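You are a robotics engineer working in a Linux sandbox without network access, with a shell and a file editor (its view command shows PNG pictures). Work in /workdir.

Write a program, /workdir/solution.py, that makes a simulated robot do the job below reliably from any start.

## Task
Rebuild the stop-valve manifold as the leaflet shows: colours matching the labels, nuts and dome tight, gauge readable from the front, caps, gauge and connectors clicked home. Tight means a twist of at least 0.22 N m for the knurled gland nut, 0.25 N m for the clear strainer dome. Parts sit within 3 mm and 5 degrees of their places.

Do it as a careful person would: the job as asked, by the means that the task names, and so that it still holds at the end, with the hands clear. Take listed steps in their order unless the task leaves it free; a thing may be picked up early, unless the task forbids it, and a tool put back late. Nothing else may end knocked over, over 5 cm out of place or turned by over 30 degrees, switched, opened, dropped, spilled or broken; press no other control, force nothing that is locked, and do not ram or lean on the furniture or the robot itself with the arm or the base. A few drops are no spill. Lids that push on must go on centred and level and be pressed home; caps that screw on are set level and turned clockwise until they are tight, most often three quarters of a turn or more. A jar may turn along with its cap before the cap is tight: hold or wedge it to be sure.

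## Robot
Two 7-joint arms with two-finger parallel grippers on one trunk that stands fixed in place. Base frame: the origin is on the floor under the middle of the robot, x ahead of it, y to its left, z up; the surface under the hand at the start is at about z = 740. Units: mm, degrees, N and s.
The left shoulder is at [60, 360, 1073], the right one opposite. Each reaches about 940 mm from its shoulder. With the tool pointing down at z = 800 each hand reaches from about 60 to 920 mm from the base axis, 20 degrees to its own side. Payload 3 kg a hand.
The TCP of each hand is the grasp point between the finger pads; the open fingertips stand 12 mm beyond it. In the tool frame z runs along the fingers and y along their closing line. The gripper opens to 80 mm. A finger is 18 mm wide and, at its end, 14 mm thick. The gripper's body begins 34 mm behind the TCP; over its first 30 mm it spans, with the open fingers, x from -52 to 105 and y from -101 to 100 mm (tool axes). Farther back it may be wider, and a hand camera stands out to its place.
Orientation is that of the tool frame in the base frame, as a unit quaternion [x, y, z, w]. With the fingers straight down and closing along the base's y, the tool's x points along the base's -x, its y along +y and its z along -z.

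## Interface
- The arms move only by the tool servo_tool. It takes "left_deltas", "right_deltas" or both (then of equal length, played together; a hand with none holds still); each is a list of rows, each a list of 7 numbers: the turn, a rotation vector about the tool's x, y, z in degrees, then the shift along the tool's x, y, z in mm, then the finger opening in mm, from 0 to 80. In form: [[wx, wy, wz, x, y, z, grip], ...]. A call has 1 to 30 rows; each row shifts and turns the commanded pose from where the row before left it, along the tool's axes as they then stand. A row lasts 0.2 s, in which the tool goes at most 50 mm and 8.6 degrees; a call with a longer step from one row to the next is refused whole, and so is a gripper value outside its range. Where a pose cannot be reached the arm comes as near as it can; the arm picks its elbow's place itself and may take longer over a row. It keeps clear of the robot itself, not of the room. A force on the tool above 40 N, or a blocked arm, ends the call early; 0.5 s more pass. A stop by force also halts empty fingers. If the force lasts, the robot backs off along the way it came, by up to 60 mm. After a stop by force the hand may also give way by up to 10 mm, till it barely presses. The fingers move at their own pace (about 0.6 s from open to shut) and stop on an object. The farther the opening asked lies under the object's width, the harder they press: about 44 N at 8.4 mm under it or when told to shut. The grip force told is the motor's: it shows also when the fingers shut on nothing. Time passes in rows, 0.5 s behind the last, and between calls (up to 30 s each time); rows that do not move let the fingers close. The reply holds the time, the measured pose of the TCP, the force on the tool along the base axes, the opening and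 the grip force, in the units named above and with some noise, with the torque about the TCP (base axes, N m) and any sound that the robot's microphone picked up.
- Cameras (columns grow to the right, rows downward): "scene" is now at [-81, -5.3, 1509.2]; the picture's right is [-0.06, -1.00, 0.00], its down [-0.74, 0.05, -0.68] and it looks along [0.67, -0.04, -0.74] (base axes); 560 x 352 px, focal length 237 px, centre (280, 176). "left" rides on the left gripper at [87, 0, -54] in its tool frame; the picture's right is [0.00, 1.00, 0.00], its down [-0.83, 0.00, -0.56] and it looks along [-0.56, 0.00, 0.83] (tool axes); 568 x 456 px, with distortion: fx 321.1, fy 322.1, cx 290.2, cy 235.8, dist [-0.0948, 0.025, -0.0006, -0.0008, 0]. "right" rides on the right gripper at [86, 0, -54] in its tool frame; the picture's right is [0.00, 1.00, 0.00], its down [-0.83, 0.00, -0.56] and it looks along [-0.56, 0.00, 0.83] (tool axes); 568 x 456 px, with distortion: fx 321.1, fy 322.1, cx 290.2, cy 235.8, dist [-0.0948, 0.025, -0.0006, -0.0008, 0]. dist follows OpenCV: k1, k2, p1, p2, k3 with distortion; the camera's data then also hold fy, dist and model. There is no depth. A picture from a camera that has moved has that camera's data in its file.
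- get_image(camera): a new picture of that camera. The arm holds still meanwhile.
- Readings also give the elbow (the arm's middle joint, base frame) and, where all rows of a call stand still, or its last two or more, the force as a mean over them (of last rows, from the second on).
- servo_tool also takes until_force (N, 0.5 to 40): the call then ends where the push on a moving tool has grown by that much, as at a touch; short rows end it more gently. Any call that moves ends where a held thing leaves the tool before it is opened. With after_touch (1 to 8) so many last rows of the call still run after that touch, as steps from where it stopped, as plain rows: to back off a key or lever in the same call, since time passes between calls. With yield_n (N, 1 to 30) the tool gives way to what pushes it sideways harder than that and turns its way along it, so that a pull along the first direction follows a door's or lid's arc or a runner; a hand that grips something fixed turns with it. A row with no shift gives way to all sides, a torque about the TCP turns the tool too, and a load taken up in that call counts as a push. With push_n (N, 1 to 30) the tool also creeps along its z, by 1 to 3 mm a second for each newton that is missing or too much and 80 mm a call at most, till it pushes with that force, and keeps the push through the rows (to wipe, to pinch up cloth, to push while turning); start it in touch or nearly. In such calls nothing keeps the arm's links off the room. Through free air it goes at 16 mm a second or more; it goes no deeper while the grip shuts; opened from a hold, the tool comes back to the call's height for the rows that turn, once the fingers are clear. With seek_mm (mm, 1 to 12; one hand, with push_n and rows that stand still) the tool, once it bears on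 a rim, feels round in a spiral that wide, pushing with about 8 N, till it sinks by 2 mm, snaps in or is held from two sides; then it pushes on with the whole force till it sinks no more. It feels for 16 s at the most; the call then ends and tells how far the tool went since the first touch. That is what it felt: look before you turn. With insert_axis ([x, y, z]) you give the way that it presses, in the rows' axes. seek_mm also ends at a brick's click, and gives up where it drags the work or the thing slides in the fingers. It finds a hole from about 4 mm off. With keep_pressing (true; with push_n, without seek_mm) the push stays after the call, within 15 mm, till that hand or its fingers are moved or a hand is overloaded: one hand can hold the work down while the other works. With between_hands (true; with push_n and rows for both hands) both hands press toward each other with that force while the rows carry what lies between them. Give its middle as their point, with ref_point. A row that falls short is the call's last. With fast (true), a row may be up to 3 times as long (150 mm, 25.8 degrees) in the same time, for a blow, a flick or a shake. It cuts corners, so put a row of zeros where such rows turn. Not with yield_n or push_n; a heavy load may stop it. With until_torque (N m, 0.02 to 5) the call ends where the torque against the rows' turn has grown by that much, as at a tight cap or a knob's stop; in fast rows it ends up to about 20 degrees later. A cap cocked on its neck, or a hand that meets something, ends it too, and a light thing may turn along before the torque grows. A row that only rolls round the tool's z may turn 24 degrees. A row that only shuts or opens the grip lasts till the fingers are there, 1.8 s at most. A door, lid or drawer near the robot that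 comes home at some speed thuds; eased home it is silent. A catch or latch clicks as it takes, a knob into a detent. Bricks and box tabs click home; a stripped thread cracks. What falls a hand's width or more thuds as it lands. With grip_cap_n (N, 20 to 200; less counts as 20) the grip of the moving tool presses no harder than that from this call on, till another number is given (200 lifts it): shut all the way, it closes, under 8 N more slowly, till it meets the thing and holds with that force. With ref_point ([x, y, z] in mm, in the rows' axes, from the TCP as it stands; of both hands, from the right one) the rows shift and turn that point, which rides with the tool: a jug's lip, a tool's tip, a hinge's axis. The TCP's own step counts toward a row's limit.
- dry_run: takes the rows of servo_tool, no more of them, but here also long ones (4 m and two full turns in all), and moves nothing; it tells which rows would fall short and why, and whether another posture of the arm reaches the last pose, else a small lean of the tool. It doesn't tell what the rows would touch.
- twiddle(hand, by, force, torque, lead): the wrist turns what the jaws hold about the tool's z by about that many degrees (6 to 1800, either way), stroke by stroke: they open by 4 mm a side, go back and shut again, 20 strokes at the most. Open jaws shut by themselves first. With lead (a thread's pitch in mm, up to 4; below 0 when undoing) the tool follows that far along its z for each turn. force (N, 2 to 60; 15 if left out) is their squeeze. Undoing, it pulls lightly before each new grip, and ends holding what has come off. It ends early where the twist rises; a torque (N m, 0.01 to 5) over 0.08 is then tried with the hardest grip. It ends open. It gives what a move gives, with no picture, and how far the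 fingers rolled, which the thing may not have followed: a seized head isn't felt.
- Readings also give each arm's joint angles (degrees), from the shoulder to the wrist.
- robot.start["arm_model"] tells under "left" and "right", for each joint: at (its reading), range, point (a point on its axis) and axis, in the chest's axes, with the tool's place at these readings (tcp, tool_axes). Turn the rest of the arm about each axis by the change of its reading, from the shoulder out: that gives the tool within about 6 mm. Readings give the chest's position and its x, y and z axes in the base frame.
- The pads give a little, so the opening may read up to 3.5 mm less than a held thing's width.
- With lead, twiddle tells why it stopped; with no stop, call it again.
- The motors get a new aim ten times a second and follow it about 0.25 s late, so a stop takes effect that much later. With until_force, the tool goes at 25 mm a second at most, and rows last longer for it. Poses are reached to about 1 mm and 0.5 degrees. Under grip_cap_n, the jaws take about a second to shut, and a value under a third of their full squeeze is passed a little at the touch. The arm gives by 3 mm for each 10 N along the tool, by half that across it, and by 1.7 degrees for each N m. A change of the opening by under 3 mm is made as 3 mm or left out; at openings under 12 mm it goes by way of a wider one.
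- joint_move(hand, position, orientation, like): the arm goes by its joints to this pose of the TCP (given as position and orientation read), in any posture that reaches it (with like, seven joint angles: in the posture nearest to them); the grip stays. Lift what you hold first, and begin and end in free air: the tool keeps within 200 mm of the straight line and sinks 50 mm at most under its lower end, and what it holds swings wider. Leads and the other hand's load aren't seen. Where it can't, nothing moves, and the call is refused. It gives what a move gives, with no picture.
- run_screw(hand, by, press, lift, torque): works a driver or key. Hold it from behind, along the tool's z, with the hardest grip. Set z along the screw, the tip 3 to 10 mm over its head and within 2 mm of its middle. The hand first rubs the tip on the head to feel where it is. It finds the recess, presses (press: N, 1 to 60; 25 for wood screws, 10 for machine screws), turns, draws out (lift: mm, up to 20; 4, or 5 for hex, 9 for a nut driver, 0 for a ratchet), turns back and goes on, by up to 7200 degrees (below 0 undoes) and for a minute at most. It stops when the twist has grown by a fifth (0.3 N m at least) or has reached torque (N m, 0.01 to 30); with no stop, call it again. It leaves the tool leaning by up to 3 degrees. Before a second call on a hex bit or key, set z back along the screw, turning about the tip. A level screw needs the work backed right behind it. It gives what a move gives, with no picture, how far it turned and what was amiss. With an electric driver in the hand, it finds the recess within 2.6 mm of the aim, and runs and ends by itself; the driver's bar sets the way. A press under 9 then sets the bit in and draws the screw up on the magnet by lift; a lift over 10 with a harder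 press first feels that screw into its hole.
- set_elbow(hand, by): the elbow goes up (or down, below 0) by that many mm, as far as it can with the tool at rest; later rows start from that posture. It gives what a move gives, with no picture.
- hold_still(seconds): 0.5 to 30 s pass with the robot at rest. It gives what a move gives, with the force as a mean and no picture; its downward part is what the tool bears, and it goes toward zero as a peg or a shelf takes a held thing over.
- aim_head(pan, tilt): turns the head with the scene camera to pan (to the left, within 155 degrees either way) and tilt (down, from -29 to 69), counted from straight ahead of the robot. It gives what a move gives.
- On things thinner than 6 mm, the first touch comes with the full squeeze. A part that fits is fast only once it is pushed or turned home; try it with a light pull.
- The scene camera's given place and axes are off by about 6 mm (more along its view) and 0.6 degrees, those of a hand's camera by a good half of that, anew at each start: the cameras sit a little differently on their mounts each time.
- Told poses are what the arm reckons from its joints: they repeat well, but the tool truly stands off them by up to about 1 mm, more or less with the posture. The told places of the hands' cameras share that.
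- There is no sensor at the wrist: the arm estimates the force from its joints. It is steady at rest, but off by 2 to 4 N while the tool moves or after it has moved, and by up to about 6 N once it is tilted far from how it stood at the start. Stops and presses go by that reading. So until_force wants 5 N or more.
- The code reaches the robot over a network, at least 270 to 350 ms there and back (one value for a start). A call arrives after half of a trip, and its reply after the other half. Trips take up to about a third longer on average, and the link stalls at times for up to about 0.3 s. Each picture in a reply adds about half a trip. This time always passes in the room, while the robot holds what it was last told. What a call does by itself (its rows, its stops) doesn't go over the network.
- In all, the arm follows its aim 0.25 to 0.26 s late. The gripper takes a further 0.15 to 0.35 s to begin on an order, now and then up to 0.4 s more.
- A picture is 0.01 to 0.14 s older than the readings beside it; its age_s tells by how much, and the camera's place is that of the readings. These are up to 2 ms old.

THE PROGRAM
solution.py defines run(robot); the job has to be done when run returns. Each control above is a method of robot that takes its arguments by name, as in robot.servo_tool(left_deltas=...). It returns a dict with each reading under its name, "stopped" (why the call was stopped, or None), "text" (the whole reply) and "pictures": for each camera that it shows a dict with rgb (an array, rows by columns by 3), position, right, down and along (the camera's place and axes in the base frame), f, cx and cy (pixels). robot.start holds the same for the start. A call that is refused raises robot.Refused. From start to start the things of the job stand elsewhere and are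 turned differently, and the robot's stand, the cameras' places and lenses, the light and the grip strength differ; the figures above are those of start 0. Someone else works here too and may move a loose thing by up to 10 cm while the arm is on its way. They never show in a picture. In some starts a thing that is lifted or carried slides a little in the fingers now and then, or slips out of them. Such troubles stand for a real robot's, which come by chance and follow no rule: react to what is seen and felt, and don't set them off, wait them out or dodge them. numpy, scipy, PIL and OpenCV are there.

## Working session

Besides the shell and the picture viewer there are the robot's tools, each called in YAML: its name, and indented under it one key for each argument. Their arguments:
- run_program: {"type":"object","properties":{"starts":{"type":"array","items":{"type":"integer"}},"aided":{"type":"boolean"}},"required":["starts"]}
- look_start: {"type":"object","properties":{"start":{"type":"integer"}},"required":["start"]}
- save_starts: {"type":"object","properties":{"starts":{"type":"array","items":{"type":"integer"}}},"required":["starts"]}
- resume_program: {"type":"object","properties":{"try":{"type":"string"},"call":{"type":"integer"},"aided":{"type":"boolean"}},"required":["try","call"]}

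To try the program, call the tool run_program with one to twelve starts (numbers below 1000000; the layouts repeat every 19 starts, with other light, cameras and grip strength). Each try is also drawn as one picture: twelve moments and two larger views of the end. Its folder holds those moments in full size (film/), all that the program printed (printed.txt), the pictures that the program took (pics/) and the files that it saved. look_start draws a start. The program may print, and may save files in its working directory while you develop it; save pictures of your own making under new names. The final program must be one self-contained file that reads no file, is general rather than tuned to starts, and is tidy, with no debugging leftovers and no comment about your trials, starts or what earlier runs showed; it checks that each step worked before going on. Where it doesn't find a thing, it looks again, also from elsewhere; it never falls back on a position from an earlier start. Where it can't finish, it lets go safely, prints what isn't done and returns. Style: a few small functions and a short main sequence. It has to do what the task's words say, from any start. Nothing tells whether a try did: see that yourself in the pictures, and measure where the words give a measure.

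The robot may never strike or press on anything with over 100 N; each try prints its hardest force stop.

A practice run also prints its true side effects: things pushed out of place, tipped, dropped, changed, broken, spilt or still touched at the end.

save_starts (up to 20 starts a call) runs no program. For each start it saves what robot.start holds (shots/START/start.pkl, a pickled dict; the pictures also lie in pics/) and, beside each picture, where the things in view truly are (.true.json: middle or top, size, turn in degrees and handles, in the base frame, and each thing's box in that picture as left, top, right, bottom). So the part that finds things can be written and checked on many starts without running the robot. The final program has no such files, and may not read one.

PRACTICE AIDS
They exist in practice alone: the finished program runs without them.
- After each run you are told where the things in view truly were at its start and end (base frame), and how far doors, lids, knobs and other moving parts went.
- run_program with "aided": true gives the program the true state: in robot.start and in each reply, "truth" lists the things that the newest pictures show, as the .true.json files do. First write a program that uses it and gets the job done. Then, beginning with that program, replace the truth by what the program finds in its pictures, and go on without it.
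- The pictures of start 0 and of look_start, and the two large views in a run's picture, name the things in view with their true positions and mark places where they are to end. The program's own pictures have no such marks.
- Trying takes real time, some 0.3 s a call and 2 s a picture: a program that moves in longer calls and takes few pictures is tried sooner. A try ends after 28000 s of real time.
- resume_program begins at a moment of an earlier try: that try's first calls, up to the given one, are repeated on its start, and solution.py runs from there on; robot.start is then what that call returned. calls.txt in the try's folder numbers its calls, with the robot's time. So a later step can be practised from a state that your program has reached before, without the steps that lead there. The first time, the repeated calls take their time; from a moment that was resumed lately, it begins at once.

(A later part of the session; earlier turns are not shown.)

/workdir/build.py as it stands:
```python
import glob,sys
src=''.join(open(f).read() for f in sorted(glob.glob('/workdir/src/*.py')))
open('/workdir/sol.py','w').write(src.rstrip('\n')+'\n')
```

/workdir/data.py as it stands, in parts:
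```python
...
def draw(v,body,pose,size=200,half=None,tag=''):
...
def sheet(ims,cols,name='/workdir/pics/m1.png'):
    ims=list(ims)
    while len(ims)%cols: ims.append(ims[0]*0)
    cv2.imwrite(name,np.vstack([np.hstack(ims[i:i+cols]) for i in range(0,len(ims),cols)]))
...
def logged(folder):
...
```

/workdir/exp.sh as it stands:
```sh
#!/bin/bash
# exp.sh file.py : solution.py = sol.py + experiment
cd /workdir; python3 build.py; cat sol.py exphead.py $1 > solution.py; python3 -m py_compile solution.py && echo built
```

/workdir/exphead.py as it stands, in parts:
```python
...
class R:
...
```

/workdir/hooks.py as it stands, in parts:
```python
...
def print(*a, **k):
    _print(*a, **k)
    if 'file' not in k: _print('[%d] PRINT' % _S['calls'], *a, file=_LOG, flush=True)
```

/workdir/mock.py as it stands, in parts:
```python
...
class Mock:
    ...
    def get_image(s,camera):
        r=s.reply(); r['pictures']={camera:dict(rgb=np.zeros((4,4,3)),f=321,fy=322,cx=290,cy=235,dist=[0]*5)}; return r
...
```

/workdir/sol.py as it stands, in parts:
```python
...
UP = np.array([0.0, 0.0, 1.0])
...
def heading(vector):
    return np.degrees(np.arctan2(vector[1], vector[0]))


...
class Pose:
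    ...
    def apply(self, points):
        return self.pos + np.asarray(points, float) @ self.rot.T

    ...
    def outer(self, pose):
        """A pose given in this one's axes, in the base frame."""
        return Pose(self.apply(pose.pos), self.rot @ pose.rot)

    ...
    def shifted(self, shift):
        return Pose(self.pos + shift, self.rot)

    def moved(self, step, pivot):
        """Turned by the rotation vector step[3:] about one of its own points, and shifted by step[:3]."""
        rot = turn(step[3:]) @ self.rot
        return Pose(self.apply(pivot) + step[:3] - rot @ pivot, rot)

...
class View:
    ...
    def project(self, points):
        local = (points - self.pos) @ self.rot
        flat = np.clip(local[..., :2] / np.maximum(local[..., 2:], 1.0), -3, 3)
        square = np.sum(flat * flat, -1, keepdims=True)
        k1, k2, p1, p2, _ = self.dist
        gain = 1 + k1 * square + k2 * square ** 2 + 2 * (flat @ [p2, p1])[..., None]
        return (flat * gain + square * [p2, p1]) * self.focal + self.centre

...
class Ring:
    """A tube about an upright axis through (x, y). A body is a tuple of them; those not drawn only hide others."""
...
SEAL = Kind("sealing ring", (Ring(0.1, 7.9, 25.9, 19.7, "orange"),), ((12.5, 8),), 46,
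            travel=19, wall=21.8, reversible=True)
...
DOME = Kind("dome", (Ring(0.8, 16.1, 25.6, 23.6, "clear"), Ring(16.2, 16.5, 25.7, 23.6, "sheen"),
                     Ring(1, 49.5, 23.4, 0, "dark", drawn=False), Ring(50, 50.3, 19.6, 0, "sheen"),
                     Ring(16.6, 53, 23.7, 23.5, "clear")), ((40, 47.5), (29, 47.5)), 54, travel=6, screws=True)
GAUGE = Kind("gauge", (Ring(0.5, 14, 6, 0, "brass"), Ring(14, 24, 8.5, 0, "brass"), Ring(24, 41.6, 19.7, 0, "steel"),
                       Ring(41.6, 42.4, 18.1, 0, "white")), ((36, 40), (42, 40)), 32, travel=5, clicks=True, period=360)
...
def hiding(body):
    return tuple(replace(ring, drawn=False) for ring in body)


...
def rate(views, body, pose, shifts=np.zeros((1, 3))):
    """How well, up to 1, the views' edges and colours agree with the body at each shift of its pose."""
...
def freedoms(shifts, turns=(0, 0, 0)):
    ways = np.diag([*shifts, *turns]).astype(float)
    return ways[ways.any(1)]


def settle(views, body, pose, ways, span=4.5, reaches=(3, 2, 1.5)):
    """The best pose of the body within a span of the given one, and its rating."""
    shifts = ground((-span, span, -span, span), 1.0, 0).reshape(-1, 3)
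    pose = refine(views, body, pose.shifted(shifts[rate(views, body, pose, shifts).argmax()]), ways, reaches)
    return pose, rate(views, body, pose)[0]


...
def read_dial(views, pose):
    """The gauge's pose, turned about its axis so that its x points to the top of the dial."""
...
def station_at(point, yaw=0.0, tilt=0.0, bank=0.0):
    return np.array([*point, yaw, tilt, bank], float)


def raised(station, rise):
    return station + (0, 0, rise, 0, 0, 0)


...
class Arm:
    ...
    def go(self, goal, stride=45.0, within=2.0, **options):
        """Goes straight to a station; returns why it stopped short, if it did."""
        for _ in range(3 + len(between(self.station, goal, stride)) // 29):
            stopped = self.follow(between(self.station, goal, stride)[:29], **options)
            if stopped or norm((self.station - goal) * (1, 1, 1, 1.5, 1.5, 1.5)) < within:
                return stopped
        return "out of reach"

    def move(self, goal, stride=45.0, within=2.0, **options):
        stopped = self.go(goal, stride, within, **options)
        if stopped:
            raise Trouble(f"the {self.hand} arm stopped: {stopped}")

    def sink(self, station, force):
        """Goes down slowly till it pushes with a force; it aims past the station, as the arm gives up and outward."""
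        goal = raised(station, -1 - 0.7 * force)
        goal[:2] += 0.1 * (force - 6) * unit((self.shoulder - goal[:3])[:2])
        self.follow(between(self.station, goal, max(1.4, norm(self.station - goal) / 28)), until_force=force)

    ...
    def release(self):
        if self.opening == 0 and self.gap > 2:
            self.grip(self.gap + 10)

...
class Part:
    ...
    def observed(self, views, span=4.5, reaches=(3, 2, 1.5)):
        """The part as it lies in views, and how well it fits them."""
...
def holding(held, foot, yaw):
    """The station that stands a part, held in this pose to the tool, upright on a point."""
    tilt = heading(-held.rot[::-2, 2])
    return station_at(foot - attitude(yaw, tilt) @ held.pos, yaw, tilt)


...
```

```bash
cd /workdir && sed -n '1,60p;245,300p' runs/032_start17/log.txt | sed -e 's/  */ /g' | cut -c1-210; ls runs/032_start17 runs/032_start17/film
```

```text
[54] SURVEY 19 [651.1 -62. 739.1]
[54] PLAN red cartridge (0, 0) [746.1 200.3 739.8] lean 0 left yaw -30 tilt 0 h 33 c3 t=68 cpu 0s J3 [-9, -1]
[57] seen #24 [745.7 200.7 739.8] lean 0 spin 0 rate 0.51 last 0.51 err [-0.3 -0.3 -0.4]
[59] seen #25 [746. 200.5 739.1] lean 0 spin 0 rate 0.55 last 0.52 err [ 0. -0.5 -1.1]
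[61] seen #26 [746.1 200.5 739.1] lean 0 spin 0 rate 0.54 last 0.44 err [ 0.1 -0.5 -1.1]
[62] held [-0.2 0. 35.7] [0.1 0. ] gap 12.9
[67] inhand #28 r 0.43 
[67] port [650.3 -61.8 739.1] moved [-0.8 0.2 -0. ] yaw 0.01 rate 0.47
[70] servo_tool {'until_force': 6} [650.6 -61.3 820.9] F [ 0.2 -0.1 2.8] gap 12.9 stopped in row 20 (left hand): TOUCH
[70] sink 6 short 0.1 side [0.4 0.4] yaw -30 tilt -0.0
[73] port [650.6 -61.7 739.1] moved [0.3 0.1 0. ] yaw -0.08 rate 0.42
[73] INSPECT #29 red cartridge rise 0.0 rate 0.40 clicked [False, False] err [-0.4 0.3 -1.1] 
[73] PLAN dome (0, -66) [813.1 185.9 740. ] lean 0 left yaw 15 tilt 0 h 40 c19 STAGE t=134 cpu 5s J3 [11, -1]
[76] seen #30 [812.5 186.4 740. ] lean 0 spin 0 rate 0.28 last 0.28 err [-1.5 -0.6 -0.5]
[78] seen #31 [813.1 186.7 740. ] lean 0 spin 0 rate 0.47 last 0.60 err [-0.9 -0.3 -0.5]
[80] seen #32 [812.8 186.7 740. ] lean 0 spin 0 rate 0.50 last 0.55 err [-1.2 -0.3 -0.5]
[81] held [ 0.4 0. 42.8] [-0.1 0. ] gap 46.4
[82] servo_tool {} [812.8 186.9 858.8] F [-0.4 0.5 0. ] gap 21.8 stopped in row 5 (left hand): the held thing left the tool; the commanded pose is now the measured one
[82] PRINT blue cartridge: it slipped out of the fingers
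[83] PLAN blue cartridge (0, -66) [895.3 177.2 739.1] lean 0 left yaw 90 tilt -15 BANK h 46 c21 STAGE t=157 cpu 3s J3 [0, -1]
[88] seen #33 [895. 178.7 739.1] lean 0 spin 0 rate 0.28 last 0.28 err [-0. 0.7 -1.1]
[90] seen #34 [894.9 179.4 737.1] lean 0 spin 0 rate 0.22 last 0.15 err [-0.1 1.4 -3.1]
[90] PRINT blue cartridge: it is not where it was seen
[90] SEARCH blue cartridge [895. 178.7 765.9]
[150] cands 0.37 [895. 178. 767.] L0; 0.05 [686. 566. 812.] L175; 0.04 [870. 589. 774.] L11; 0.04 [710. 600. 773.] L88; 0.04 [662. 534. 817.] L168;
[152] FOUND [894.9 177.5 766.6] lean 0 err [-0.1 -0.5 -0.4] #60
[152] truth [([651.0, -62.0, 813.0], 0), ([895.0, 178.0, 767.0], 0), ([804.0, 115.0, 767.0], 0)]
[152] PLAN blue cartridge (0, -66) [894.9 177.5 739.8] lean 0 left yaw 90 tilt -30 BANK h 33 c23 STAGE t=274 cpu 4s J3 [14, 20]
[157] seen #61 [895.4 180.2 739.8] lean 3 spin 0 rate 0.42 last 0.42 err [-0.1 0.7 -0.4]
[159] seen #62 [895. 178.8 736.5] lean 0 spin 0 rate 0.44 last 0.40 err [-0. 0.8 -3.7]
[160] servo_tool {'until_force': 9} [893.7 180.5 795.4] F [-0.6 1. 1.8] gap 24.6 stopped in row 9 (left hand): TOUCH
[160] PRINT blue cartridge: the left arm stopped: stopped in row 9 (left hand): the force on the tool changed by as much as was asked; the commanded pose now lies on the row's line, as far along as the tool got
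[160] SEARCH blue cartridge [895. 178.8 763.3]
[221] cands 0.37 [895. 177. 767.] L0; 0.10 [859. 599. 775.] L10; 0.05 [687. 568. 810.] L175; 0.04 [702. 588. 786.] L174; 0.03 [669. 563. 778.] L174;
[223] FOUND [895.1 176.9 766.7] lean 0 err [ 0.1 -1.1 -0.3] #88
[223] truth [([651.0, -62.0, 813.0], 0), ([895.0, 178.0, 767.0], 0), ([804.0, 115.0, 767.0], 0)]
[223] PLAN blue cartridge (0, -66) [895.1 176.9 739.9] lean 0 left yaw 90 tilt -5 BANK h 46 c25 STAGE t=396 cpu 3s J3 [28, 42]
[228] seen #89 [894.4 176.9 739.9] lean 0 spin 0 rate 0.25 last 0.25 err [-0.6 -1.1 -0.3]
[230] seen #90 [894.4 177.4 739.3] lean 0 spin 0 rate 0.12 last 0.03 err [-0.6 -0.6 -0.9]
[230] PRINT blue cartridge: it is not where it was seen
[230] SEARCH blue cartridge [894.4 176.9 766.7]
[290] cands 0.36 [896. 178. 768.] L0; 0.05 [668. 561. 780.] L180; 0.04 [670. 566. 778.] L171; 0.04 [ 646. -595. 796.] L92; 0.04 [688. 570. 810.] L174;
[292] FOUND [895.8 177.9 767.8] lean 0 err [ 0.8 -0.1 0.8] #116
[292] truth [([651.0, -62.0, 813.0], 0), ([895.0, 178.0, 767.0], 0), ([804.0, 115.0, 767.0], 0)]
[292] PLAN blue cartridge (0, -66) [895.8 177.9 741. ] lean 0 left yaw -60 tilt 25 BANK h 46 c25 STAGE t=510 cpu 3s J3 [129, 54]
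[297] seen #117 [895. 178.6 741. ] lean 0 spin 0 rate 0.44 last 0.44 err [0. 0.6 0.8]
[299] seen #118 [895.7 177.8 739.3] lean 0 spin 0 rate 0.46 last 0.42 err [ 0.7 -0.2 -0.9]
[301] seen #119 [895.4 178.2 739.9] lean 0 spin 0 rate 0.42 last 0.31 err [ 0.4 0.2 -0.3]
[302] held [21.1 0. 47.5] [-24.8 -0. ] gap 9.0
[306] servo_tool {'until_force': 6} [ 391.1 -129.4 791.3] F [-1.3 0.7 2.2] gap 9.0 stopped in row 17 (left hand): TOUCH
[308] SET DOWN [ 390.4 -130.1 766.8] lean 0 lost False [ 390.9 -129. 846.1 -119.8 25. 0.4]
[308] PLAN blue cartridge (0, -66) [ 390.4 -130.1 740. ] lean 0 right yaw 30 tilt 0 h 33 c3 t=553 cpu 1s J3 [138, 54]
[312] untwist [-148.4, 54.0, 127.2, 148.1, -41.5, 76.2, 5.9] [-30.3, -31.4, 0.9, 151.0, 0.4, 60.6, -29.6]
[315] seen #120 [ 390.3 -129.8 740. ] lean 0 spin -60 rate 0.50 last 0.50 err [ 1.3 -0.8 -0.2]
[317] seen #121 [ 390.5 -129.5 739.8] lean 0 spin -60 rate 0.55 last 0.53 err [ 1.5 -0.5 -0.4]
[319] seen #122 [ 390.7 -129.4 739.5] lean 0 spin -60 rate 0.53 last 0.41 err [ 1.7 -0.4 -0.7]
[320] held [-0.6 0. 35.9] [ 0.1 -0. ] gap 12.5
[325] inhand #124 r 0.49 
[325] port [ 651.5 -128.6 739.5] moved [ 1.1 -0.9 0.5] yaw 0.24 rate 0.44
[328] servo_tool {'until_force': 6} [ 651.5 -128.6 821. ] F [2.8 2.6 2.5] gap 12.5 stopped in row 22 (right hand): TOUCH
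[726] SEARCH dome [812.5 186.8 842.5]
[739] cands 0.23 [809. 190. 767.] L180; 0.15 [810. 191. 787.] L0; 0.12 [808. 198. 774.] L84; 0.12 [804. 187. 774.] L91; 0.10 [813. 90. 766.] L91;
[739] FOUND [809.2 190.1 767. ] lean 180 err [-3.8 -0.9 -0. ] #206
[739] truth [([813.0, 191.0, 767.0], 0)]
[739] PLAN dome (0, 130) [809.2 190.1 793.5] lean 180 left yaw 0 tilt 40 h 40 c50 STAGE t=1483 cpu 3s J3 [33, -15]
[742] seen #207 [810.2 194.1 793.4] lean 177 spin -180 rate 0.20 last 0.20 err [-3.4 2. -0. ]
[744] seen #208 [809.9 194.3 793.4] lean 176 spin -180 rate 0.14 last 0.07 err [-3.7 1.7 -0. ]
[744] PRINT dome: it is not where it was seen
[744] SEARCH dome [809.6 193. 767. ]
[756] cands 0.22 [809. 191. 767.] L180; 0.16 [812. 191. 787.] L3; 0.12 [805. 186. 774.] L90; 0.11 [807. 200. 774.] L86; 0.10 [813. 91. 766.] L90;
[756] FOUND [809.2 190.6 767. ] lean 180 err [-3.8 -0.4 0. ] #213
[756] truth [([813.0, 191.0, 767.0], 0)]
[756] PLAN dome (0, 130) [809.2 190.6 793.5] lean 180 left yaw -135 tilt -50 h 29 c56 STAGE t=1528 cpu 5s J3 [10, -15]
[759] seen #214 [810.5 192.9 793.5] lean 180 spin -180 rate 0.18 last 0.18 err [-2.5 1.9 -0. ]
[759] PRINT dome: it is not where it was seen
[759] SEARCH dome [809.2 190.6 767. ]
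[770] cands 0.23 [809. 190. 767.] L180; 0.16 [811. 190. 787.] L0; 0.13 [808. 199. 774.] L85; 0.11 [804. 187. 774.] L91; 0.10 [813. 93. 766.] L90;
[770] FOUND [809.3 190.3 767. ] lean 180 err [-3.7 -0.7 -0. ] #219
[770] truth [([813.0, 191.0, 767.0], 0)]
[770] PLAN dome (0, 130) [809.3 190.3 793.5] lean 180 left yaw 15 tilt 40 BANK h 40 c56 STAGE t=1564 cpu 6s J3 [-21, -15]
[775] seen #220 [809.2 192.5 793.5] lean 180 spin -180 rate 0.15 last 0.15 err [-3.8 1.5 -0. ]
[775] PRINT dome: it is not where it was seen
[775] PLAN none 0
[775] PRINT dome: none is seen where a hand can take it
[775] PRINT Not done: dome
[775] PLAN gauge (0, 63) [ 737.3 -232.9 747.1] lean 0 right yaw -45 tilt 5 h 36 c8 t=1586 cpu 2s J3 [-49, -15]
[779] seen #221 [ 737.6 -232.9 747.1] lean 0 spin -2 rate 0.50 last 0.50 err [ 0.6 -0.9 0.3]
[781] seen #222 [ 737.5 -232.7 747.8] lean 0 spin -2 rate 0.57 last 0.54 err [ 0.5 -0.7 1. ]
[783] seen #223 [ 737.5 -232.6 748. ] lean 0 spin -2 rate 0.56 last 0.40 err [ 0.5 -0.6 1.2]
[784] held [ 3.6 0. 45.5] [-4.9 0. ] gap 39.0
[790] inhand #225 r 0.36 
[790] port [650.1 1.5 740.9] moved [-0.3 0.3 -0.3] yaw -0.30 rate 0.45
[793] servo_tool {'until_force': 6} [650.6 1.4 820.7] F [0.6 0.3 3. ] gap 38.6 stopped in row 15 (right hand): TOUCH
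[793] sink 6 short 2.1 side [ 0.8 -0.3] yaw -43 tilt 4.8
[794] servo_tool {'until_force': 28} [650.4 1.5 819. ] F [ 0.3 -0.8 2.5] gap 38.6 heard: snap | stopped in row 14 (right hand): TOUCH
[794] sink 28 short 0.4 side [-0.2 0.1] yaw -43 tilt 5.2
[796] PLAN connector (-58, 0) [743.4 -68.2 747.6] lean 0 right yaw -30 tilt 0 h 41 c3 t=1633 cpu 1s J3 [-54, 5]
[799] seen #226 [743.5 -67.5 747.6] lean 0 spin 0 rate 0.56 last 0.56 err [0.5 0.5 1. ]
[801] seen #227 [743.4 -67.3 748.1] lean 0 spin 0 rate 0.58 last 0.51 err [0.4 0.7 1.5]
[803] seen #228 [743.4 -67.3 748.1] lean 0 spin 0 rate 0.58 last 0.48 err [0.4 0.7 1.5]
[804] held [-0.2 0. 45.2] [0.1 0. ] gap 10.5
[810] inhand #230 r 0.27 
[810] port [592. -61.2 740.9] moved [ 0.3 -0. -0.1] yaw -0.54 rate 0.47
[813] servo_tool {'until_force': 6} [591.5 -60.8 820.2] F [2. 0.6 4.7] gap 10.5 stopped in row 9 (right hand): TOUCH
[813] sink 6 short 10.2 side [-0.4 0.4] yaw 15 tilt -0.1
[814] servo_tool {'until_force': 28} [592. -61.5 807. ] F [ 4.8 -1.7 2.6] gap 10.9 heard: snap | stopped in row 22 (right hand): TOUCH
[814] sink 28 short -3.0 side [ 0.5 -0.7] yaw 15 tilt 0.4
[816] PLAN connector (-58, -66) [ 741.6 -118.2 747.7] lean 0 right yaw -15 tilt 0 h 41 c4 t=1673 cpu 1s J3 [-54, 18]
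[820] seen #231 [ 741.7 -117.9 747.7] lean 0 spin 0 rate 0.58 last 0.58 err [0.7 0.1 1.1]
[822] seen #232 [ 741.9 -117.8 747.2] lean 0 spin 0 rate 0.55 last 0.45 err [0.9 0.2 0.6]
[824] seen #233 [ 741.5 -117.7 747.8] lean 0 spin 0 rate 0.51 last 0.36 err [0.5 0.3 1.2]
[825] held [ 0.6 0. 42.9] [0.2 0. ] gap 10.5
[831] inhand #235 r 0.43 
[831] port [ 591.3 -126.9 739.9] moved [-0.1 0.3 -1. ] yaw -0.34 rate 0.52
[834] servo_tool {'until_force': 6} [ 591.2 -127. 819.1] F [ 0.7 -0.7 1.2] gap 10.5 stopped in row 7 (right hand): TOUCH
[834] sink 6 short 12.3 side [ 0.6 -0.3] yaw 165 tilt -0.0
runs/032_start17:
calls.txt
film
film.png
find116.pkl
find169.pkl
find207.pkl
find214.pkl
find220.pkl
find60.pkl
find88.pkl
log.txt
pics
printed.txt
solution.py
views.pkl

runs/032_start17/film:
00_0s.png
01_51s.png
02_113s.png
03_194s.png
04_274s.png
05_441s.png
06_609s.png
07_881s.png
08_1036s.png
09_1278s.png
10_1500s.png
11_1764s.png
```

```bash
cd /workdir && cat > t48.py <<'E'
from data import *; from sol import *
L,get=logged('032_start17')
ev=[e for e in L['events'] if e['what']=='find' and e['kind']=='dome'][0]
print(ev['views'])
V=[get(i) for i in ev['views']]
ims=[]
p=Pose(np.array([813.,191,740]))
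for v in V: ims.append(draw(v,DOME.body,p,300,half=70,tag=str(v.number)))
print(rate(V,DOME.body,p), [rate([v],DOME.body,p).round(2) for v in V])
s,r=Part(DOME,p,square=False).observed(V,reaches=(5,3,2,1.5)); print(s.middle,s.pose.lean,r)
for i in (221,222,223,224,225):
    v=get(i); t=[t for t in v.truth if 'gauge' in t['name']]; print(i,[(x['centre'],x.get('yaw'),x.get('turn'),x['tilt']) for x in t], t[0].keys() if i==221 else '')
    e=[e for e in L['events'] if e['what']=='observe' and e['views'][-1]==i]
    pose=Pose(*e[0]['pose']) if e else v.tool.outer(Pose(*[e for e in L['events'] if e['what']=='inhand' and e['kind']=='gauge'][0]['pose']))
    print('  read',heading(read_dial([v],pose).rot[:,0]), 'believed',heading(pose.rot[:,0]))
    ims.append(draw(v,GAUGE.body,pose,300,half=None,tag=str(i)))
sheet(ims,5)
E
python3 t48.py
```

```text
[202, 203, 204, 205, 206]
[0.30098108] [array([0.26]), array([0.35]), array([0.24]), array([0.31]), array([0.27])]
[811.92375907 190.54737026 766.50483429] 3.650319184062847e-05 0.32823254220855946
221 [([737.0, -232.0, 768.0], -92.0, None, 0)] dict_keys(['name', 'centre', 'size', 'yaw', 'tilt', 'foot_top_z'])
  read -2.0000000000000004 believed -2.0000000000000004
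222 [([737.0, -232.0, 768.0], -92.0, None, 0)] 
  read -3.0000000000000004 believed -2.0000000000000004
223 [([737.0, -232.0, 768.0], -92.0, None, 0)] 
  read -3.0000000000000004 believed -2.0000000000000004
224 [] 
  read -6.137194918488961 believed -0.13714138047177932
225 [] 
  read -6.402192784186475 believed -0.4021824245440182
```

View /workdir/pics/m1.png

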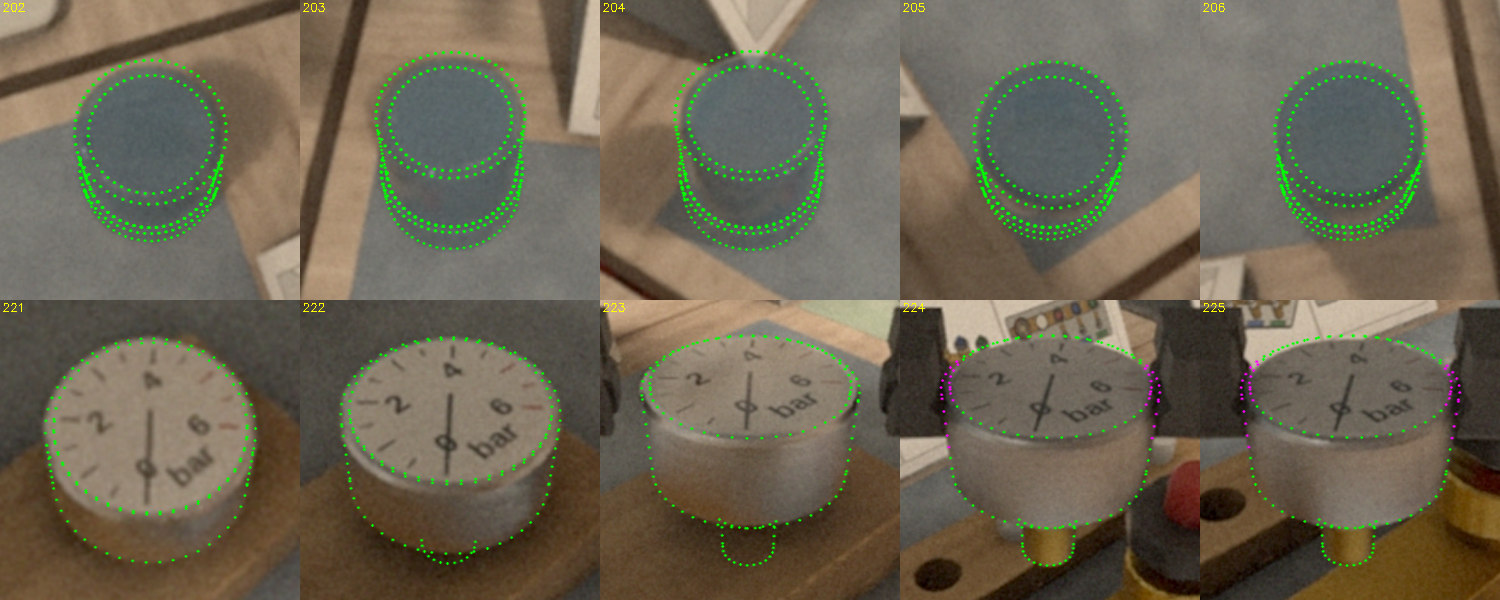

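```bash
cd /workdir && for f in runs/0{24,27,32}_start*; do echo "== $f"; sed -n '/PLAN sealing ring (0, 130)/,/PLAN strainer/p' $f/log.txt | grep "sink\|held\|INSPECT\|port\|first touch" | sed -e 's/  */ /g' | cut -c1-130 | head -14 | tail -11; done 2>&1 | cut -c1-120 | grep -v "^\[[0-9]*\] port" | head -110
```

```text
== runs/024_start11
[414] servo_tool {'push_n': 10, 'seek_mm': 4} [664.8 -0.8 818.8] F [-0.8 0.1 4.6] gap 6.8 the right tool went since the 
[420] sink 12 short 5.4 side [0.8 0.6] yaw -45 tilt -0.1
[422] INSPECT #101 sealing ring rise 12.5 rate 0.20 clicked [True, False] err [ -3.4 -1.2 -12.8] 
[435] INSPECT #106 sealing ring rise 11.0 rate 0.39 clicked [True, False] err [ -3.5 -0.7 -13.8] 
[444] sink 12 short 17.8 side [ 0.8 -1.5] yaw 0 tilt 0.0
[446] INSPECT #107 sealing ring rise 15.5 rate 0.17 clicked [True, False] err [ -2.5 -0.7 -13.8] 
[457] INSPECT #112 sealing ring rise 11.5 rate 0.40 clicked [True, False] err [ -2.4 -0.8 -13.3] 
== runs/024_start13
[414] held [ 0.3 22.7 15.6] [-0.1 0.5] gap 7.2
[422] sink 6 short 17.5 side [0.4 0.7] yaw 30 tilt -1.1
[423] servo_tool {'push_n': 10, 'seek_mm': 4} [662.9 49.4 818.5] F [ 0. -0.3 -0.2] gap 7.2 the right tool went since the
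[424] servo_tool {'push_n': 10, 'seek_mm': 4} [658.2 46.8 818.1] F [ 2. -1.2 0.5] gap 7.2 the right tool went since the 
[430] sink 12 short 0.6 side [-0. -0.3] yaw -0 tilt -0.0
[432] INSPECT #104 sealing ring rise 1.0 rate 0.45 clicked [True, False] err [-1. -0.5 -0.5] 
== runs/024_start3
[460] held [ 1.2 -22.8 16.1] [-0.2 0. ] gap 7.0
[468] sink 6 short 17.0 side [1. 0.5] yaw 45 tilt -2.2
[469] servo_tool {'push_n': 10, 'seek_mm': 4} [683.8 84.3 818.2] F [-0.7 -0.5 1.8] gap 7.0 the right tool went since the
[475] sink 12 short 0.7 side [-0. -0.2] yaw 45 tilt -0.0
[477] INSPECT #119 sealing ring rise 1.0 rate 0.48 clicked [False, False] err [ 0.2 -0.5 -0.5] 
== runs/024_start7
[426] held [ 0.6 22.8 15.7] [-0. 0.2] gap 7.0
[434] sink 6 short 18.4 side [0. 0.3] yaw 15 tilt -1.3
[435] servo_tool {'push_n': 10, 'seek_mm': 4} [656.6 149.3 819.6] F [ 0.5 -1.4 0.9] gap 7.0 the right tool went since th
[441] sink 12 short 0.5 side [0.6 0.6] yaw -0 tilt 0.0
[443] INSPECT #109 sealing ring rise 0.5 rate 0.44 clicked [True, False] err [0.2 0.7 0.3] 
== runs/027_start0
[391] held [ 0.2 21.8 15. ] [-0. 0.2] gap 6.7
[407] held [ 0.1 -21.9 15.1] [0.2 0.4] gap 6.7
[416] sink 6 short 0.1 side [-0.3 -0.1] yaw -15 tilt -0.5
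[419] sink 6 short -0.6 side [ 0.3 -0.6] yaw -16 tilt 0.1
[422] sink 6 short -0.7 side [0.2 0.2] yaw -15 tilt -0.2
[425] sink 6 short 0.5 side [-0.3 -0.2] yaw -15 tilt -0.1
[428] sink 6 short 17.1 side [0. 0.2] yaw -15 tilt -0.2
[434] sink 12 short 0.2 side [ 0.5 -0.2] yaw 0 tilt 0.3
[436] INSPECT #98 sealing ring rise -0.5 rate 0.38 clicked [False, False] err [-0.3 -0.2 0.4] 
== runs/027_start11
[410] held [ 0.2 21.8 15.3] [-0.1 0.1] gap 7.0
[419] sink 6 short -0.1 side [0.2 0.1] yaw 30 tilt -0.1
[422] sink 6 short -0.6 side [-0.3 0.7] yaw 30 tilt 0.1
[425] sink 6 short -1.1 side [ 0.2 -0.1] yaw 30 tilt 0.1
[428] sink 6 short -1.0 side [0.1 0.7] yaw 30 tilt 0.2
[431] sink 6 short 17.1 side [0.2 0.4] yaw 30 tilt 0.3
[437] sink 12 short 0.3 side [0.5 0.8] yaw 0 tilt 0.3
[439] INSPECT #102 sealing ring rise 2.0 rate 0.48 clicked [True, False] err [-0.1 0.4 0.6] 
== runs/027_start3
[428] held [ -0.1 -21.8 15.4] [-0. -0.2] gap 7.0
[437] sink 6 short 1.5 side [0.2 0.3] yaw 45 tilt -0.0
[440] sink 6 short -0.3 side [ 0.1 -0.5] yaw 45 tilt 0.3
[443] sink 6 short -0.5 side [ 0.7 -0.1] yaw 45 tilt 0.0
[446] sink 6 short 1.2 side [0.8 0.9] yaw 45 tilt 0.0
[449] sink 6 short 17.2 side [0.1 0.4] yaw 45 tilt 0.2
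[455] sink 12 short 0.9 side [-0.1 0.7] yaw 0 tilt 0.0
[457] INSPECT #106 sealing ring rise 1.0 rate 0.45 clicked [False, False] err [ 0.5 -0.3 -0.7] 
== runs/027_start8
[304] sink 6 short -0.3 side [ 0.9 -0.6] yaw 30 tilt 0.2
[307] sink 6 short 0.2 side [0.8 0.2] yaw 30 tilt 0.4
[310] sink 6 short -1.1 side [0.4 0.3] yaw 30 tilt 0.4
[314] sink 6 short 16.8 side [0.4 0.1] yaw 30 tilt 0.3
[320] sink 12 short 15.6 side [0.4 1.6] yaw -0 tilt 0.3
[322] INSPECT #38 sealing ring rise 13.0 rate 0.39 clicked [False, False] err [ -1.1 0.5 -13.5] 
[336] INSPECT #43 sealing ring rise 9.5 rate 0.63 clicked [False, False] err [ -0.3 -0.4 -13.6] 
[347] INSPECT #48 sealing ring rise 12.5 rate 0.65 clicked [False, False] err [ -0.3 -0.4 -13.6] 
== runs/032_start11
[397] held [-0.7 21.8 15.4] [0.2 0. ] gap 6.8
[406] sink 6 short -0.2 side [0.1 0.5] yaw 30 tilt -0.2
[409] sink 6 short -0.2 side [-0.3 -0. ] yaw 30 tilt -0.2
[412] sink 6 short 0.4 side [ 0.3 -0. ] yaw 30 tilt -0.1
[415] sink 6 short -0.7 side [0.5 0.7] yaw 30 tilt -0.1
[418] sink 6 short 17.5 side [0.3 0.4] yaw 30 tilt -0.1
[424] sink 12 short 0.9 side [0.4 0.3] yaw -0 tilt 0.1
[426] INSPECT #95 sealing ring rise -0.5 rate 0.60 clicked [False, False] err [ 1.7 -0.2 -0.1] 
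== runs/032_start17
[678] held [ 0.7 21.8 14.9] [-0.1 0. ] gap 7.0
[687] sink 6 short 0.7 side [-0.1 0.8] yaw 30 tilt 0.1
[690] sink 6 short 0.4 side [-0.2 -0.2] yaw 30 tilt -0.1
[693] sink 6 short -0.5 side [ 1.2 -0.3] yaw 30 tilt 0.1
[696] sink 6 short 0.1 side [0.3 1. ] yaw 30 tilt 0.0
[699] sink 6 short 17.4 side [ 0.2 -0.2] yaw 30 tilt 0.5
[705] sink 12 short 0.6 side [0.3 0.2] yaw 0 tilt -0.3
[707] INSPECT #195 sealing ring rise 1.0 rate 0.39 clicked [True, False] err [ 1.1 -0.9 0.6] 
== runs/032_start18
[497] sink 6 short -0.7 side [-0.2 -0.3] yaw 30 tilt -0.2
[500] sink 6 short -1.2 side [0.8 0.2] yaw 30 tilt 0.3
[503] sink 6 short -1.4 side [0.2 0.7] yaw 30 tilt -0.1
[506] sink 6 short 16.8 side [0.2 0.1] yaw 30 tilt -0.1
[512] sink 12 short 16.5 side [ 0.3 -0.1] yaw -0 tilt 0.1
[514] INSPECT #119 sealing ring rise 13.5 rate 0.33 clicked [False, False] err [ 0.2 -0.2 -13.4] 
[529] INSPECT #124 sealing ring rise 12.0 rate 0.49 clicked [False, False] err [ -0.4 -0.3 -13. ] 
[540] INSPECT #129 sealing ring rise 12.5 rate 0.50 clicked [False, False] err [ -0.3 -0.1 -13.1] 
== runs/032_start8
[426] held [ 0.8 21.8 14.6] [-0.2 0. ] gap 7.0
[435] sink 6 short 0.2 side [-0.2 -0.1] yaw 30 tilt 0.1
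[438] sink 6 short 0.3 side [-0.2 -0.2] yaw 30 tilt 0.4
[441] sink 6 short -0.4 side [-0.1 0.6] yaw 30 tilt 0.1
[444] sink 6 short 0.1 side [ 0. -0.] yaw 30 tilt 0.4
[447] sink 6 short 17.7 side [ 0. -0.3] yaw 30 tilt 0.0
[453] sink 12 short 0.5 side [ 0.5 -0.4] yaw 45 tilt -0.3
[455] INSPECT #101 sealing ring rise 1.0 rate 0.50 clicked [False, False] err [-0. -0.3 -0.2] 
```

```bash
cd /workdir && cat > t49.py <<'E'
from data import *; from sol import *
ims=[]
for f in ('032_start18','032_start17','032_start8'):
    L,get=logged(f)
    ev=[e for e in L['events'] if e['what']=='inspect' and e['kind']=='sealing ring'][0]
    i=ev['views'][-1]; m=Pose(*ev['pose'])
    seat=m.outer(Pose(np.array([0,130,46.])))
    for j in (i-3,i-2,i-1,i):
        v=get(j); t=[t for t in v.truth if 'ring' in t['name']]
        print(f,j,L['views'][j]['call'],v.tool.pos.round(1),v.gap,[(x['centre'],x['tilt'],x['size']) for x in t], seat.pos.round(1))
        im=v.rgb[:,:,::-1]; c=v.project(v.tool.apply((0,0,18))).astype(int)
        im=im[max(0,c[1]-110):c[1]+80,c[0]-140:c[0]+140][::-1,::-1]
        ims.append(cv2.resize((255*(im/255)**.75).astype(np.uint8),(400,272),interpolation=cv2.INTER_CUBIC))
sheet(ims,4)
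E
python3 t49.py
```

```text
032_start18 116 484 [ 854.8 -376.5  756.1] 18.9 [([859.0, -355.0, 744.0], 0, [52.0, 52.0, 8.0])] [702.2  17.8 785.6]
032_start18 117 488 [ 7.131e+02 -2.000e-01  8.898e+02] 7.0 [([703.0, 19.0, 878.0], 0, [52.0, 52.0, 8.0])] [702.2  17.8 785.6]
032_start18 118 490 [ 7.132e+02 -6.000e-01  8.490e+02] 7.0 [([702.0, 18.0, 837.0], 1, [52.0, 52.0, 8.0])] [702.2  17.8 785.6]
032_start18 119 514 [702.   18.4 876.5] 44.0 [([702.0, 18.0, 803.0], 16, [52.0, 52.0, 8.0])] [702.2  17.8 785.6]
032_start17 192 677 [ 666.7 -316.2  755.2] 18.7 [([650.0, -301.0, 744.0], 0, [52.0, 52.0, 8.0])] [651.1  68.1 786.7]
032_start17 193 681 [660.9  50.1 888.9] 7.0 [([649.0, 68.0, 877.0], 0, [52.0, 52.0, 8.0])] [651.1  68.1 786.7]
032_start17 194 683 [660.9  48.7 846.2] 7.0 [([649.0, 67.0, 835.0], 0, [52.0, 52.0, 8.0])] [651.1  68.1 786.7]
032_start17 195 707 [650.7  68.1 861.5] 44.1 [([650.0, 69.0, 790.0], 0, [52.0, 52.0, 8.0])] [651.1  68.1 786.7]
032_start8 98 425 [ 801.4 -383.6  754.4] 19.1 [([789.0, -365.0, 744.0], 0, [52.0, 52.0, 8.0])] [701.   17.7 785.8]
032_start8 99 429 [711.   -1.3 889.1] 7.0 [([701.0, 17.0, 879.0], 0, [52.0, 52.0, 8.0])] [701.   17.7 785.8]
032_start8 100 431 [ 7.125e+02 -7.000e-01  8.470e+02] 7.0 [([702.0, 18.0, 837.0], 0, [52.0, 52.0, 8.0])] [701.   17.7 785.8]
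032_start8 101 455 [700.8  17.6 861. ] 43.9 [([701.0, 18.0, 790.0], 0, [52.0, 52.0, 8.0])] [701.   17.7 785.8]
```

View /workdir/pics/m1.png

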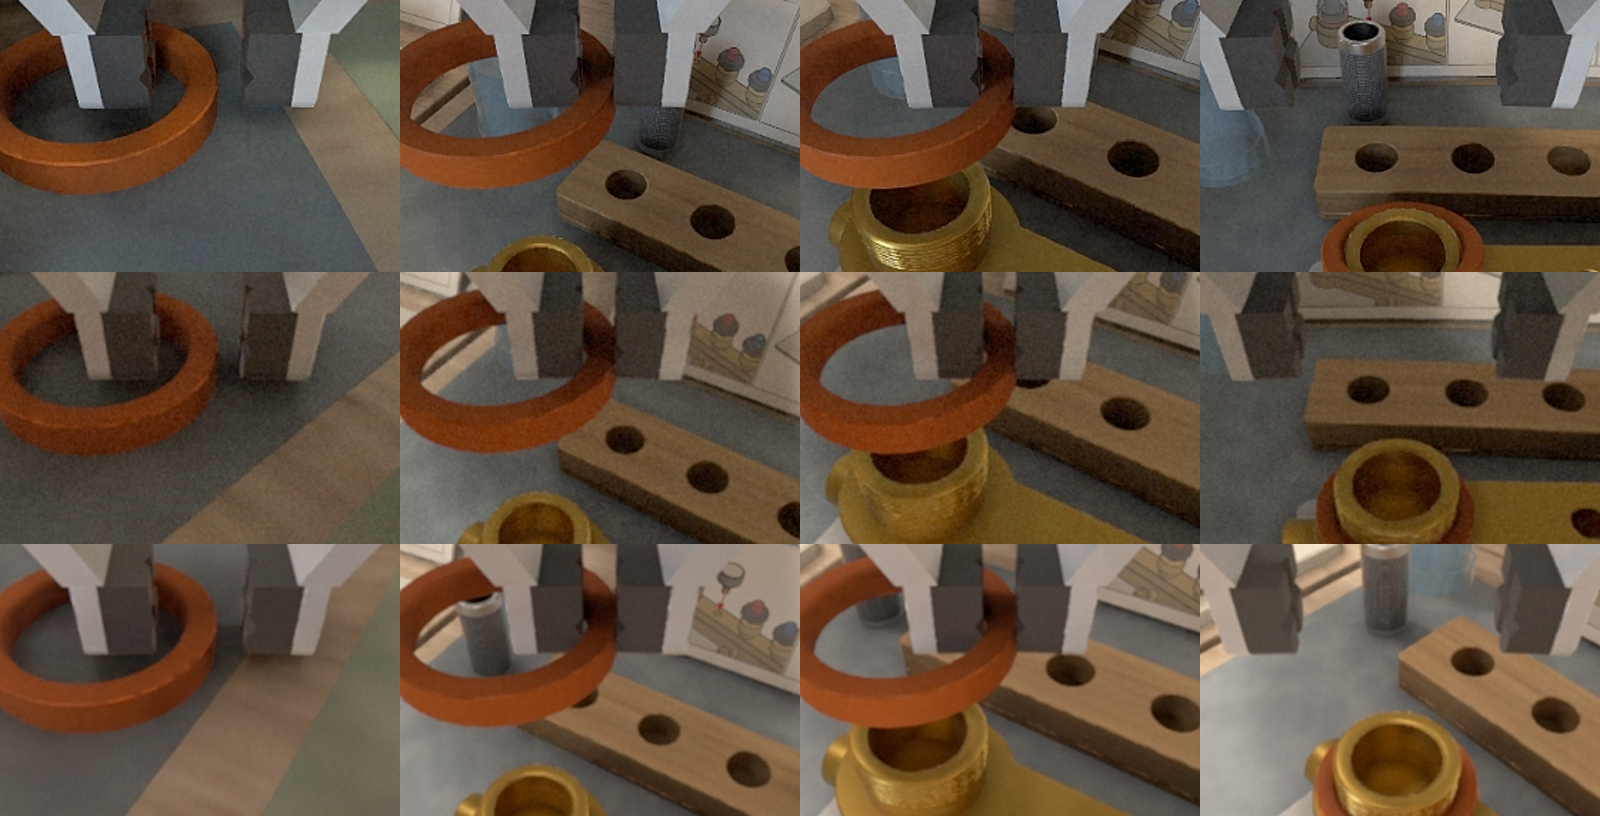

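```bash
cd /workdir && cat > t50.py <<'E'
from data import *; from sol import *
for f in ('032_start18','027_start8','024_start11'):
    L,get=logged(f)
    for ev in [e for e in L['events'] if e['what']=='inspect' and e['kind']=='sealing ring'][:3]:
        V=[get(i) for i in ev['views']]; m=Pose(*ev['pose']); seat=m.outer(Pose(np.array([0,130,46.])))
        t=[t for t in V[-1].truth if 'ring' in t['name']][0]
        best=[]
        for az in range(0,360,30):
          for lean in (8,16,28):
            for rise in (10,13,16):
                p=seat.shifted(rise*UP).moved(np.r_[0,0,0,lean*np.array([np.sin(np.radians(az)),-np.cos(np.radians(az)),0])],SEAL.middle)
                neck=hiding((Ring(-rise-6,19-rise-2,18,0,'brass'),))
                best.append((rate(V,SEAL.body+neck,p)[0],az,lean,rise,p,neck))
        r,az,lean,rise,p,neck=max(best,key=lambda b:b[0])
        q,r2=settle(V,SEAL.body+neck,p,freedoms((3,3,3),(6,6,0)),1.5)
        print(f,len(V),'truth',t['centre'],t['tilt'],'coarse %.2f'%r,az,lean,rise,'fine %.2f'%r2,q.apply(SEAL.middle).round(1),'lean %.0f high side %.0f'%(q.lean,heading(-q.rot[:,2])),seat.pos.round(1))
E
python3 t50.py; grep -n "^ *51[0-9]" runs/032_start18/calls.txt | cut -c1-150; cat e9.py | head -30
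```

```text
032_start18 1 truth [702.0, 18.0, 803.0] 16 coarse 0.52 180 16 13 fine 0.57 [702.9  18.  802.8] lean 15 high side -180 [702.2  17.8 785.6]
032_start18 5 truth [702.0, 18.0, 803.0] 16 coarse 0.56 150 8 13 fine 0.54 [702.3  18.1 802. ] lean 15 high side 180 [701.6  17.7 786.1]
032_start18 5 truth [702.0, 18.0, 803.0] 16 coarse 0.56 150 8 13 fine 0.55 [702.3  18.2 802.3] lean 15 high side 180 [701.7  17.9 786. ]
027_start8 1 truth [702.0, 18.0, 803.0] 17 coarse 0.62 180 16 13 fine 0.65 [701.8  18.2 802. ] lean 16 high side 170 [700.9  18.5 785.6]
027_start8 5 truth [702.0, 18.0, 803.0] 17 coarse 0.73 180 16 13 fine 0.73 [701.6  17.8 802.7] lean 16 high side 172 [701.7  17.6 785.4]
027_start8 5 truth [702.0, 18.0, 803.0] 17 coarse 0.75 180 16 10 fine 0.76 [701.6  17.8 802.5] lean 16 high side 171 [701.7  17.6 785.4]
024_start11 1 truth [655.0, 18.0, 803.0] 32 coarse 0.23 240 28 10 fine 0.22 [651.6  17.  799.2] lean 27 high side -122 [651.6  16.8 786.3]
024_start11 5 truth [655.0, 18.0, 803.0] 32 coarse 0.43 150 16 10 fine 0.56 [653.7  18.5 800.6] lean 21 high side -170 [651.5  17.3 785.2]
024_start11 1 truth [654.0, 18.0, 803.0] 31 coarse 0.22 210 16 13 fine 0.22 [650.6  17.7 802.1] lean 16 high side -149 [651.5  17.3 785.2]
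510:510 1084.8 s servo_tool
511:511 1086.3 s servo_tool
512:512 1089.3 s servo_tool
513:513 1091.0 s servo_tool
514:514 1091.3 s get_image
515:515 1095.8 s servo_tool
516:516 1097.0 s servo_tool
517:517 1101.2 s servo_tool
518:518 1102.7 s servo_tool
519:519 1103.1 s get_image
import pickle
def run(robot):
    rng=np.random.default_rng(1); out=[]; t0=_time.time()
    a=Arm(robot,'left'); b=Arm(robot,'right'); b.move(b.rest,within=8); a.move(a.rest,within=8)
    while len(out)<1500 and _time.time()-t0<700:
        arm=a if len(out)%2 else b
        far=rng.random()<0.4
        goal=np.array([rng.uniform(700,960) if far else rng.uniform(350,700),arm.side*rng.uniform(-200,420),rng.uniform(755,820),0,rng.uniform(-62,42)])
        goal[3]=rng.choice(arm.yaws(goal))
        tool=tool_at(goal); _,wrist,fore=arm.limb(tool); span=norm(wrist-arm.shoulder)
        if span>722 or abs(goal[4])<8: continue
        if tool.rot[:2,2]@unit((goal[:3]-arm.shoulder)[:2])<0 and rng.random()<0.7: continue
        route=arm.route(goal); route[:,2]=np.maximum(route[:,2],goal[2]+110)
        pts=[route[0]]
        for s in (*route[1:],goal):
            n=int(max(abs(s[3]-pts[-1][3])/30,abs(s[4]-pts[-1][4])/30))+1; pts+=list(np.linspace(pts[-1],s,n+1)[1:])
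        tools=[arm.tool]+[tool_at(s) for s in pts[1:]]
        steps=[p.inner(q) for p,q in zip(tools,tools[1:])]
        rows=[[*map(float,Rotation.from_matrix(s.rot).as_rotvec(degrees=True)),*map(float,s.pos),80] for s in steps]
        try: r=robot.dry_run(**{arm.hand+'_deltas':rows})
        except robot.Refused as e: print(e); continue
        out.append((arm.hand,goal,len(rows),r['text']))
        if len(out)<4: print(r['text'][:400],list(r))
    pickle.dump(out,open('dry.pkl','wb')); print(len(out),_time.time()-t0)
```

```bash
cd /workdir && sed -n '/PLAN sealing ring (0, 130)/,/INSPECT/p' runs/032_start18/log.txt | sed -e 's/  */ /g' | cut -c1-170 | tail -22
cat > e10.py <<'E'
def run(robot):
    r=R(robot); r.quiet=True; a=Arm(r,'right'); a.opening=0.0
    def tr(tag):
        x=r.get_image(camera='right'); t=[t for t in x['truth'] if 'ring' in t['name']]
        print(tag,(a.station-S)[:3].round(1),'F',np.array(x['right_force']).round(0),'gap',a.gap,[(t['centre'],t['tilt']) for t in t])
    seat=np.array([702.2,17.8,785.6]); held=Pose(np.array([0.3,21.8,15.2]),np.diag([-1.,1,-1]))
    S=holding(held,seat,30); print(S,a.station)
    for off in ((0,0),(2,0),(-2,0),(0,2),(0,-2),(4,0),(-4,0),(0,4),(0,-4)):
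        s=S+station_at((*off,0))
        a.move(raised(s,24),4,within=1)
        a.move(raised(s,19),2,within=1)
        a.sink(raised(s,14),6); tr('off %s'%(off,))
        a.move(raised(a.station,6))
    a.move(raised(S,24),4,within=1); a.sink(S,6); tr('sunk')
    a.release(); tr('released')
    a.go(raised(a.station,30),20,within=12); tr('up')
E
./exp.sh e10.py
```

```text
[472] seen #113 [ 884.7 -362.8 739.4] lean 0 spin 0 rate 0.60 last 0.33 err [-0.3 0.2 -0.6]
[474] RAKED [ 859.3 -354.6 743.4] 165.0 -30 35
[474] PLAN sealing ring (0, 130) [ 859.3 -354.6 739.4] lean 0 right yaw -15 tilt 0 h 12 c6 t=1016 cpu 1s J3 [-24, 12]
[480] seen #114 [ 860.2 -355.5 739.4] lean 0 spin 0 rate 0.50 last 0.50 err [ 1.2 -0.5 -0.6]
[482] seen #115 [ 859.9 -355.5 739.8] lean 0 spin 0 rate 0.47 last 0.42 err [ 0.9 -0.5 -0.2]
[484] seen #116 [ 859.8 -355.5 739.9] lean 0 spin 0 rate 0.48 last 0.44 err [ 0.8 -0.5 -0.1]
[485] held [ 0.6 21.8 16.2] [0. 0.] gap 7.0
[490] port [702. 18.1 739.6] moved [ 0.8 0.3 -0.1] yaw -0.91 rate 0.36
[494] servo_tool {'until_force': 6} [715.2 -0.4 818.6] F [-0.3 -0.7 -0.4] gap 7.0 stopped in row 9 (right hand): TOUCH
[494] sink 6 short -1.2 side [0.3 0.1] yaw 30 tilt -0.1
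[497] servo_tool {'until_force': 6} [713.1 0.8 819.1] F [-0.1 0.1 0.7] gap 6.8 stopped in row 9 (right hand): TOUCH
[497] sink 6 short -0.7 side [-0.2 -0.3] yaw 30 tilt -0.2
[500] servo_tool {'until_force': 6} [712.5 -0.3 818.6] F [ 0. -1.4 0.8] gap 6.8 stopped in row 9 (right hand): TOUCH
[500] sink 6 short -1.2 side [0.8 0.2] yaw 30 tilt 0.3
[503] servo_tool {'until_force': 6} [713.5 -1.4 818.4] F [ 0. 0.1 -0.4] gap 6.8 stopped in row 9 (right hand): TOUCH
[503] sink 6 short -1.4 side [0.2 0.7] yaw 30 tilt -0.1
[506] servo_tool {'until_force': 6} [713.8 -0.6 818.6] F [-0.9 -0.2 0. ] gap 6.8 stopped in row 9 (right hand): TOUCH
[506] sink 6 short 16.8 side [0.2 0.1] yaw 30 tilt -0.1
[512] servo_tool {'until_force': 12} [702.3 18. 822. ] F [ 0.3 -0.4 0.4] gap 44.0 stopped in row 11 (right hand): TOUCH
[512] sink 12 short 16.5 side [ 0.3 -0.1] yaw -0 tilt 0.1
[514] port [702.2 17.8 739.6] moved [ 0.2 -0.3 0. ] yaw -0.78 rate 0.25
[514] INSPECT #119 sealing ring rise 13.5 rate 0.33 clicked [False, False] err [ 0.2 -0.2 -13.4] 
built
```

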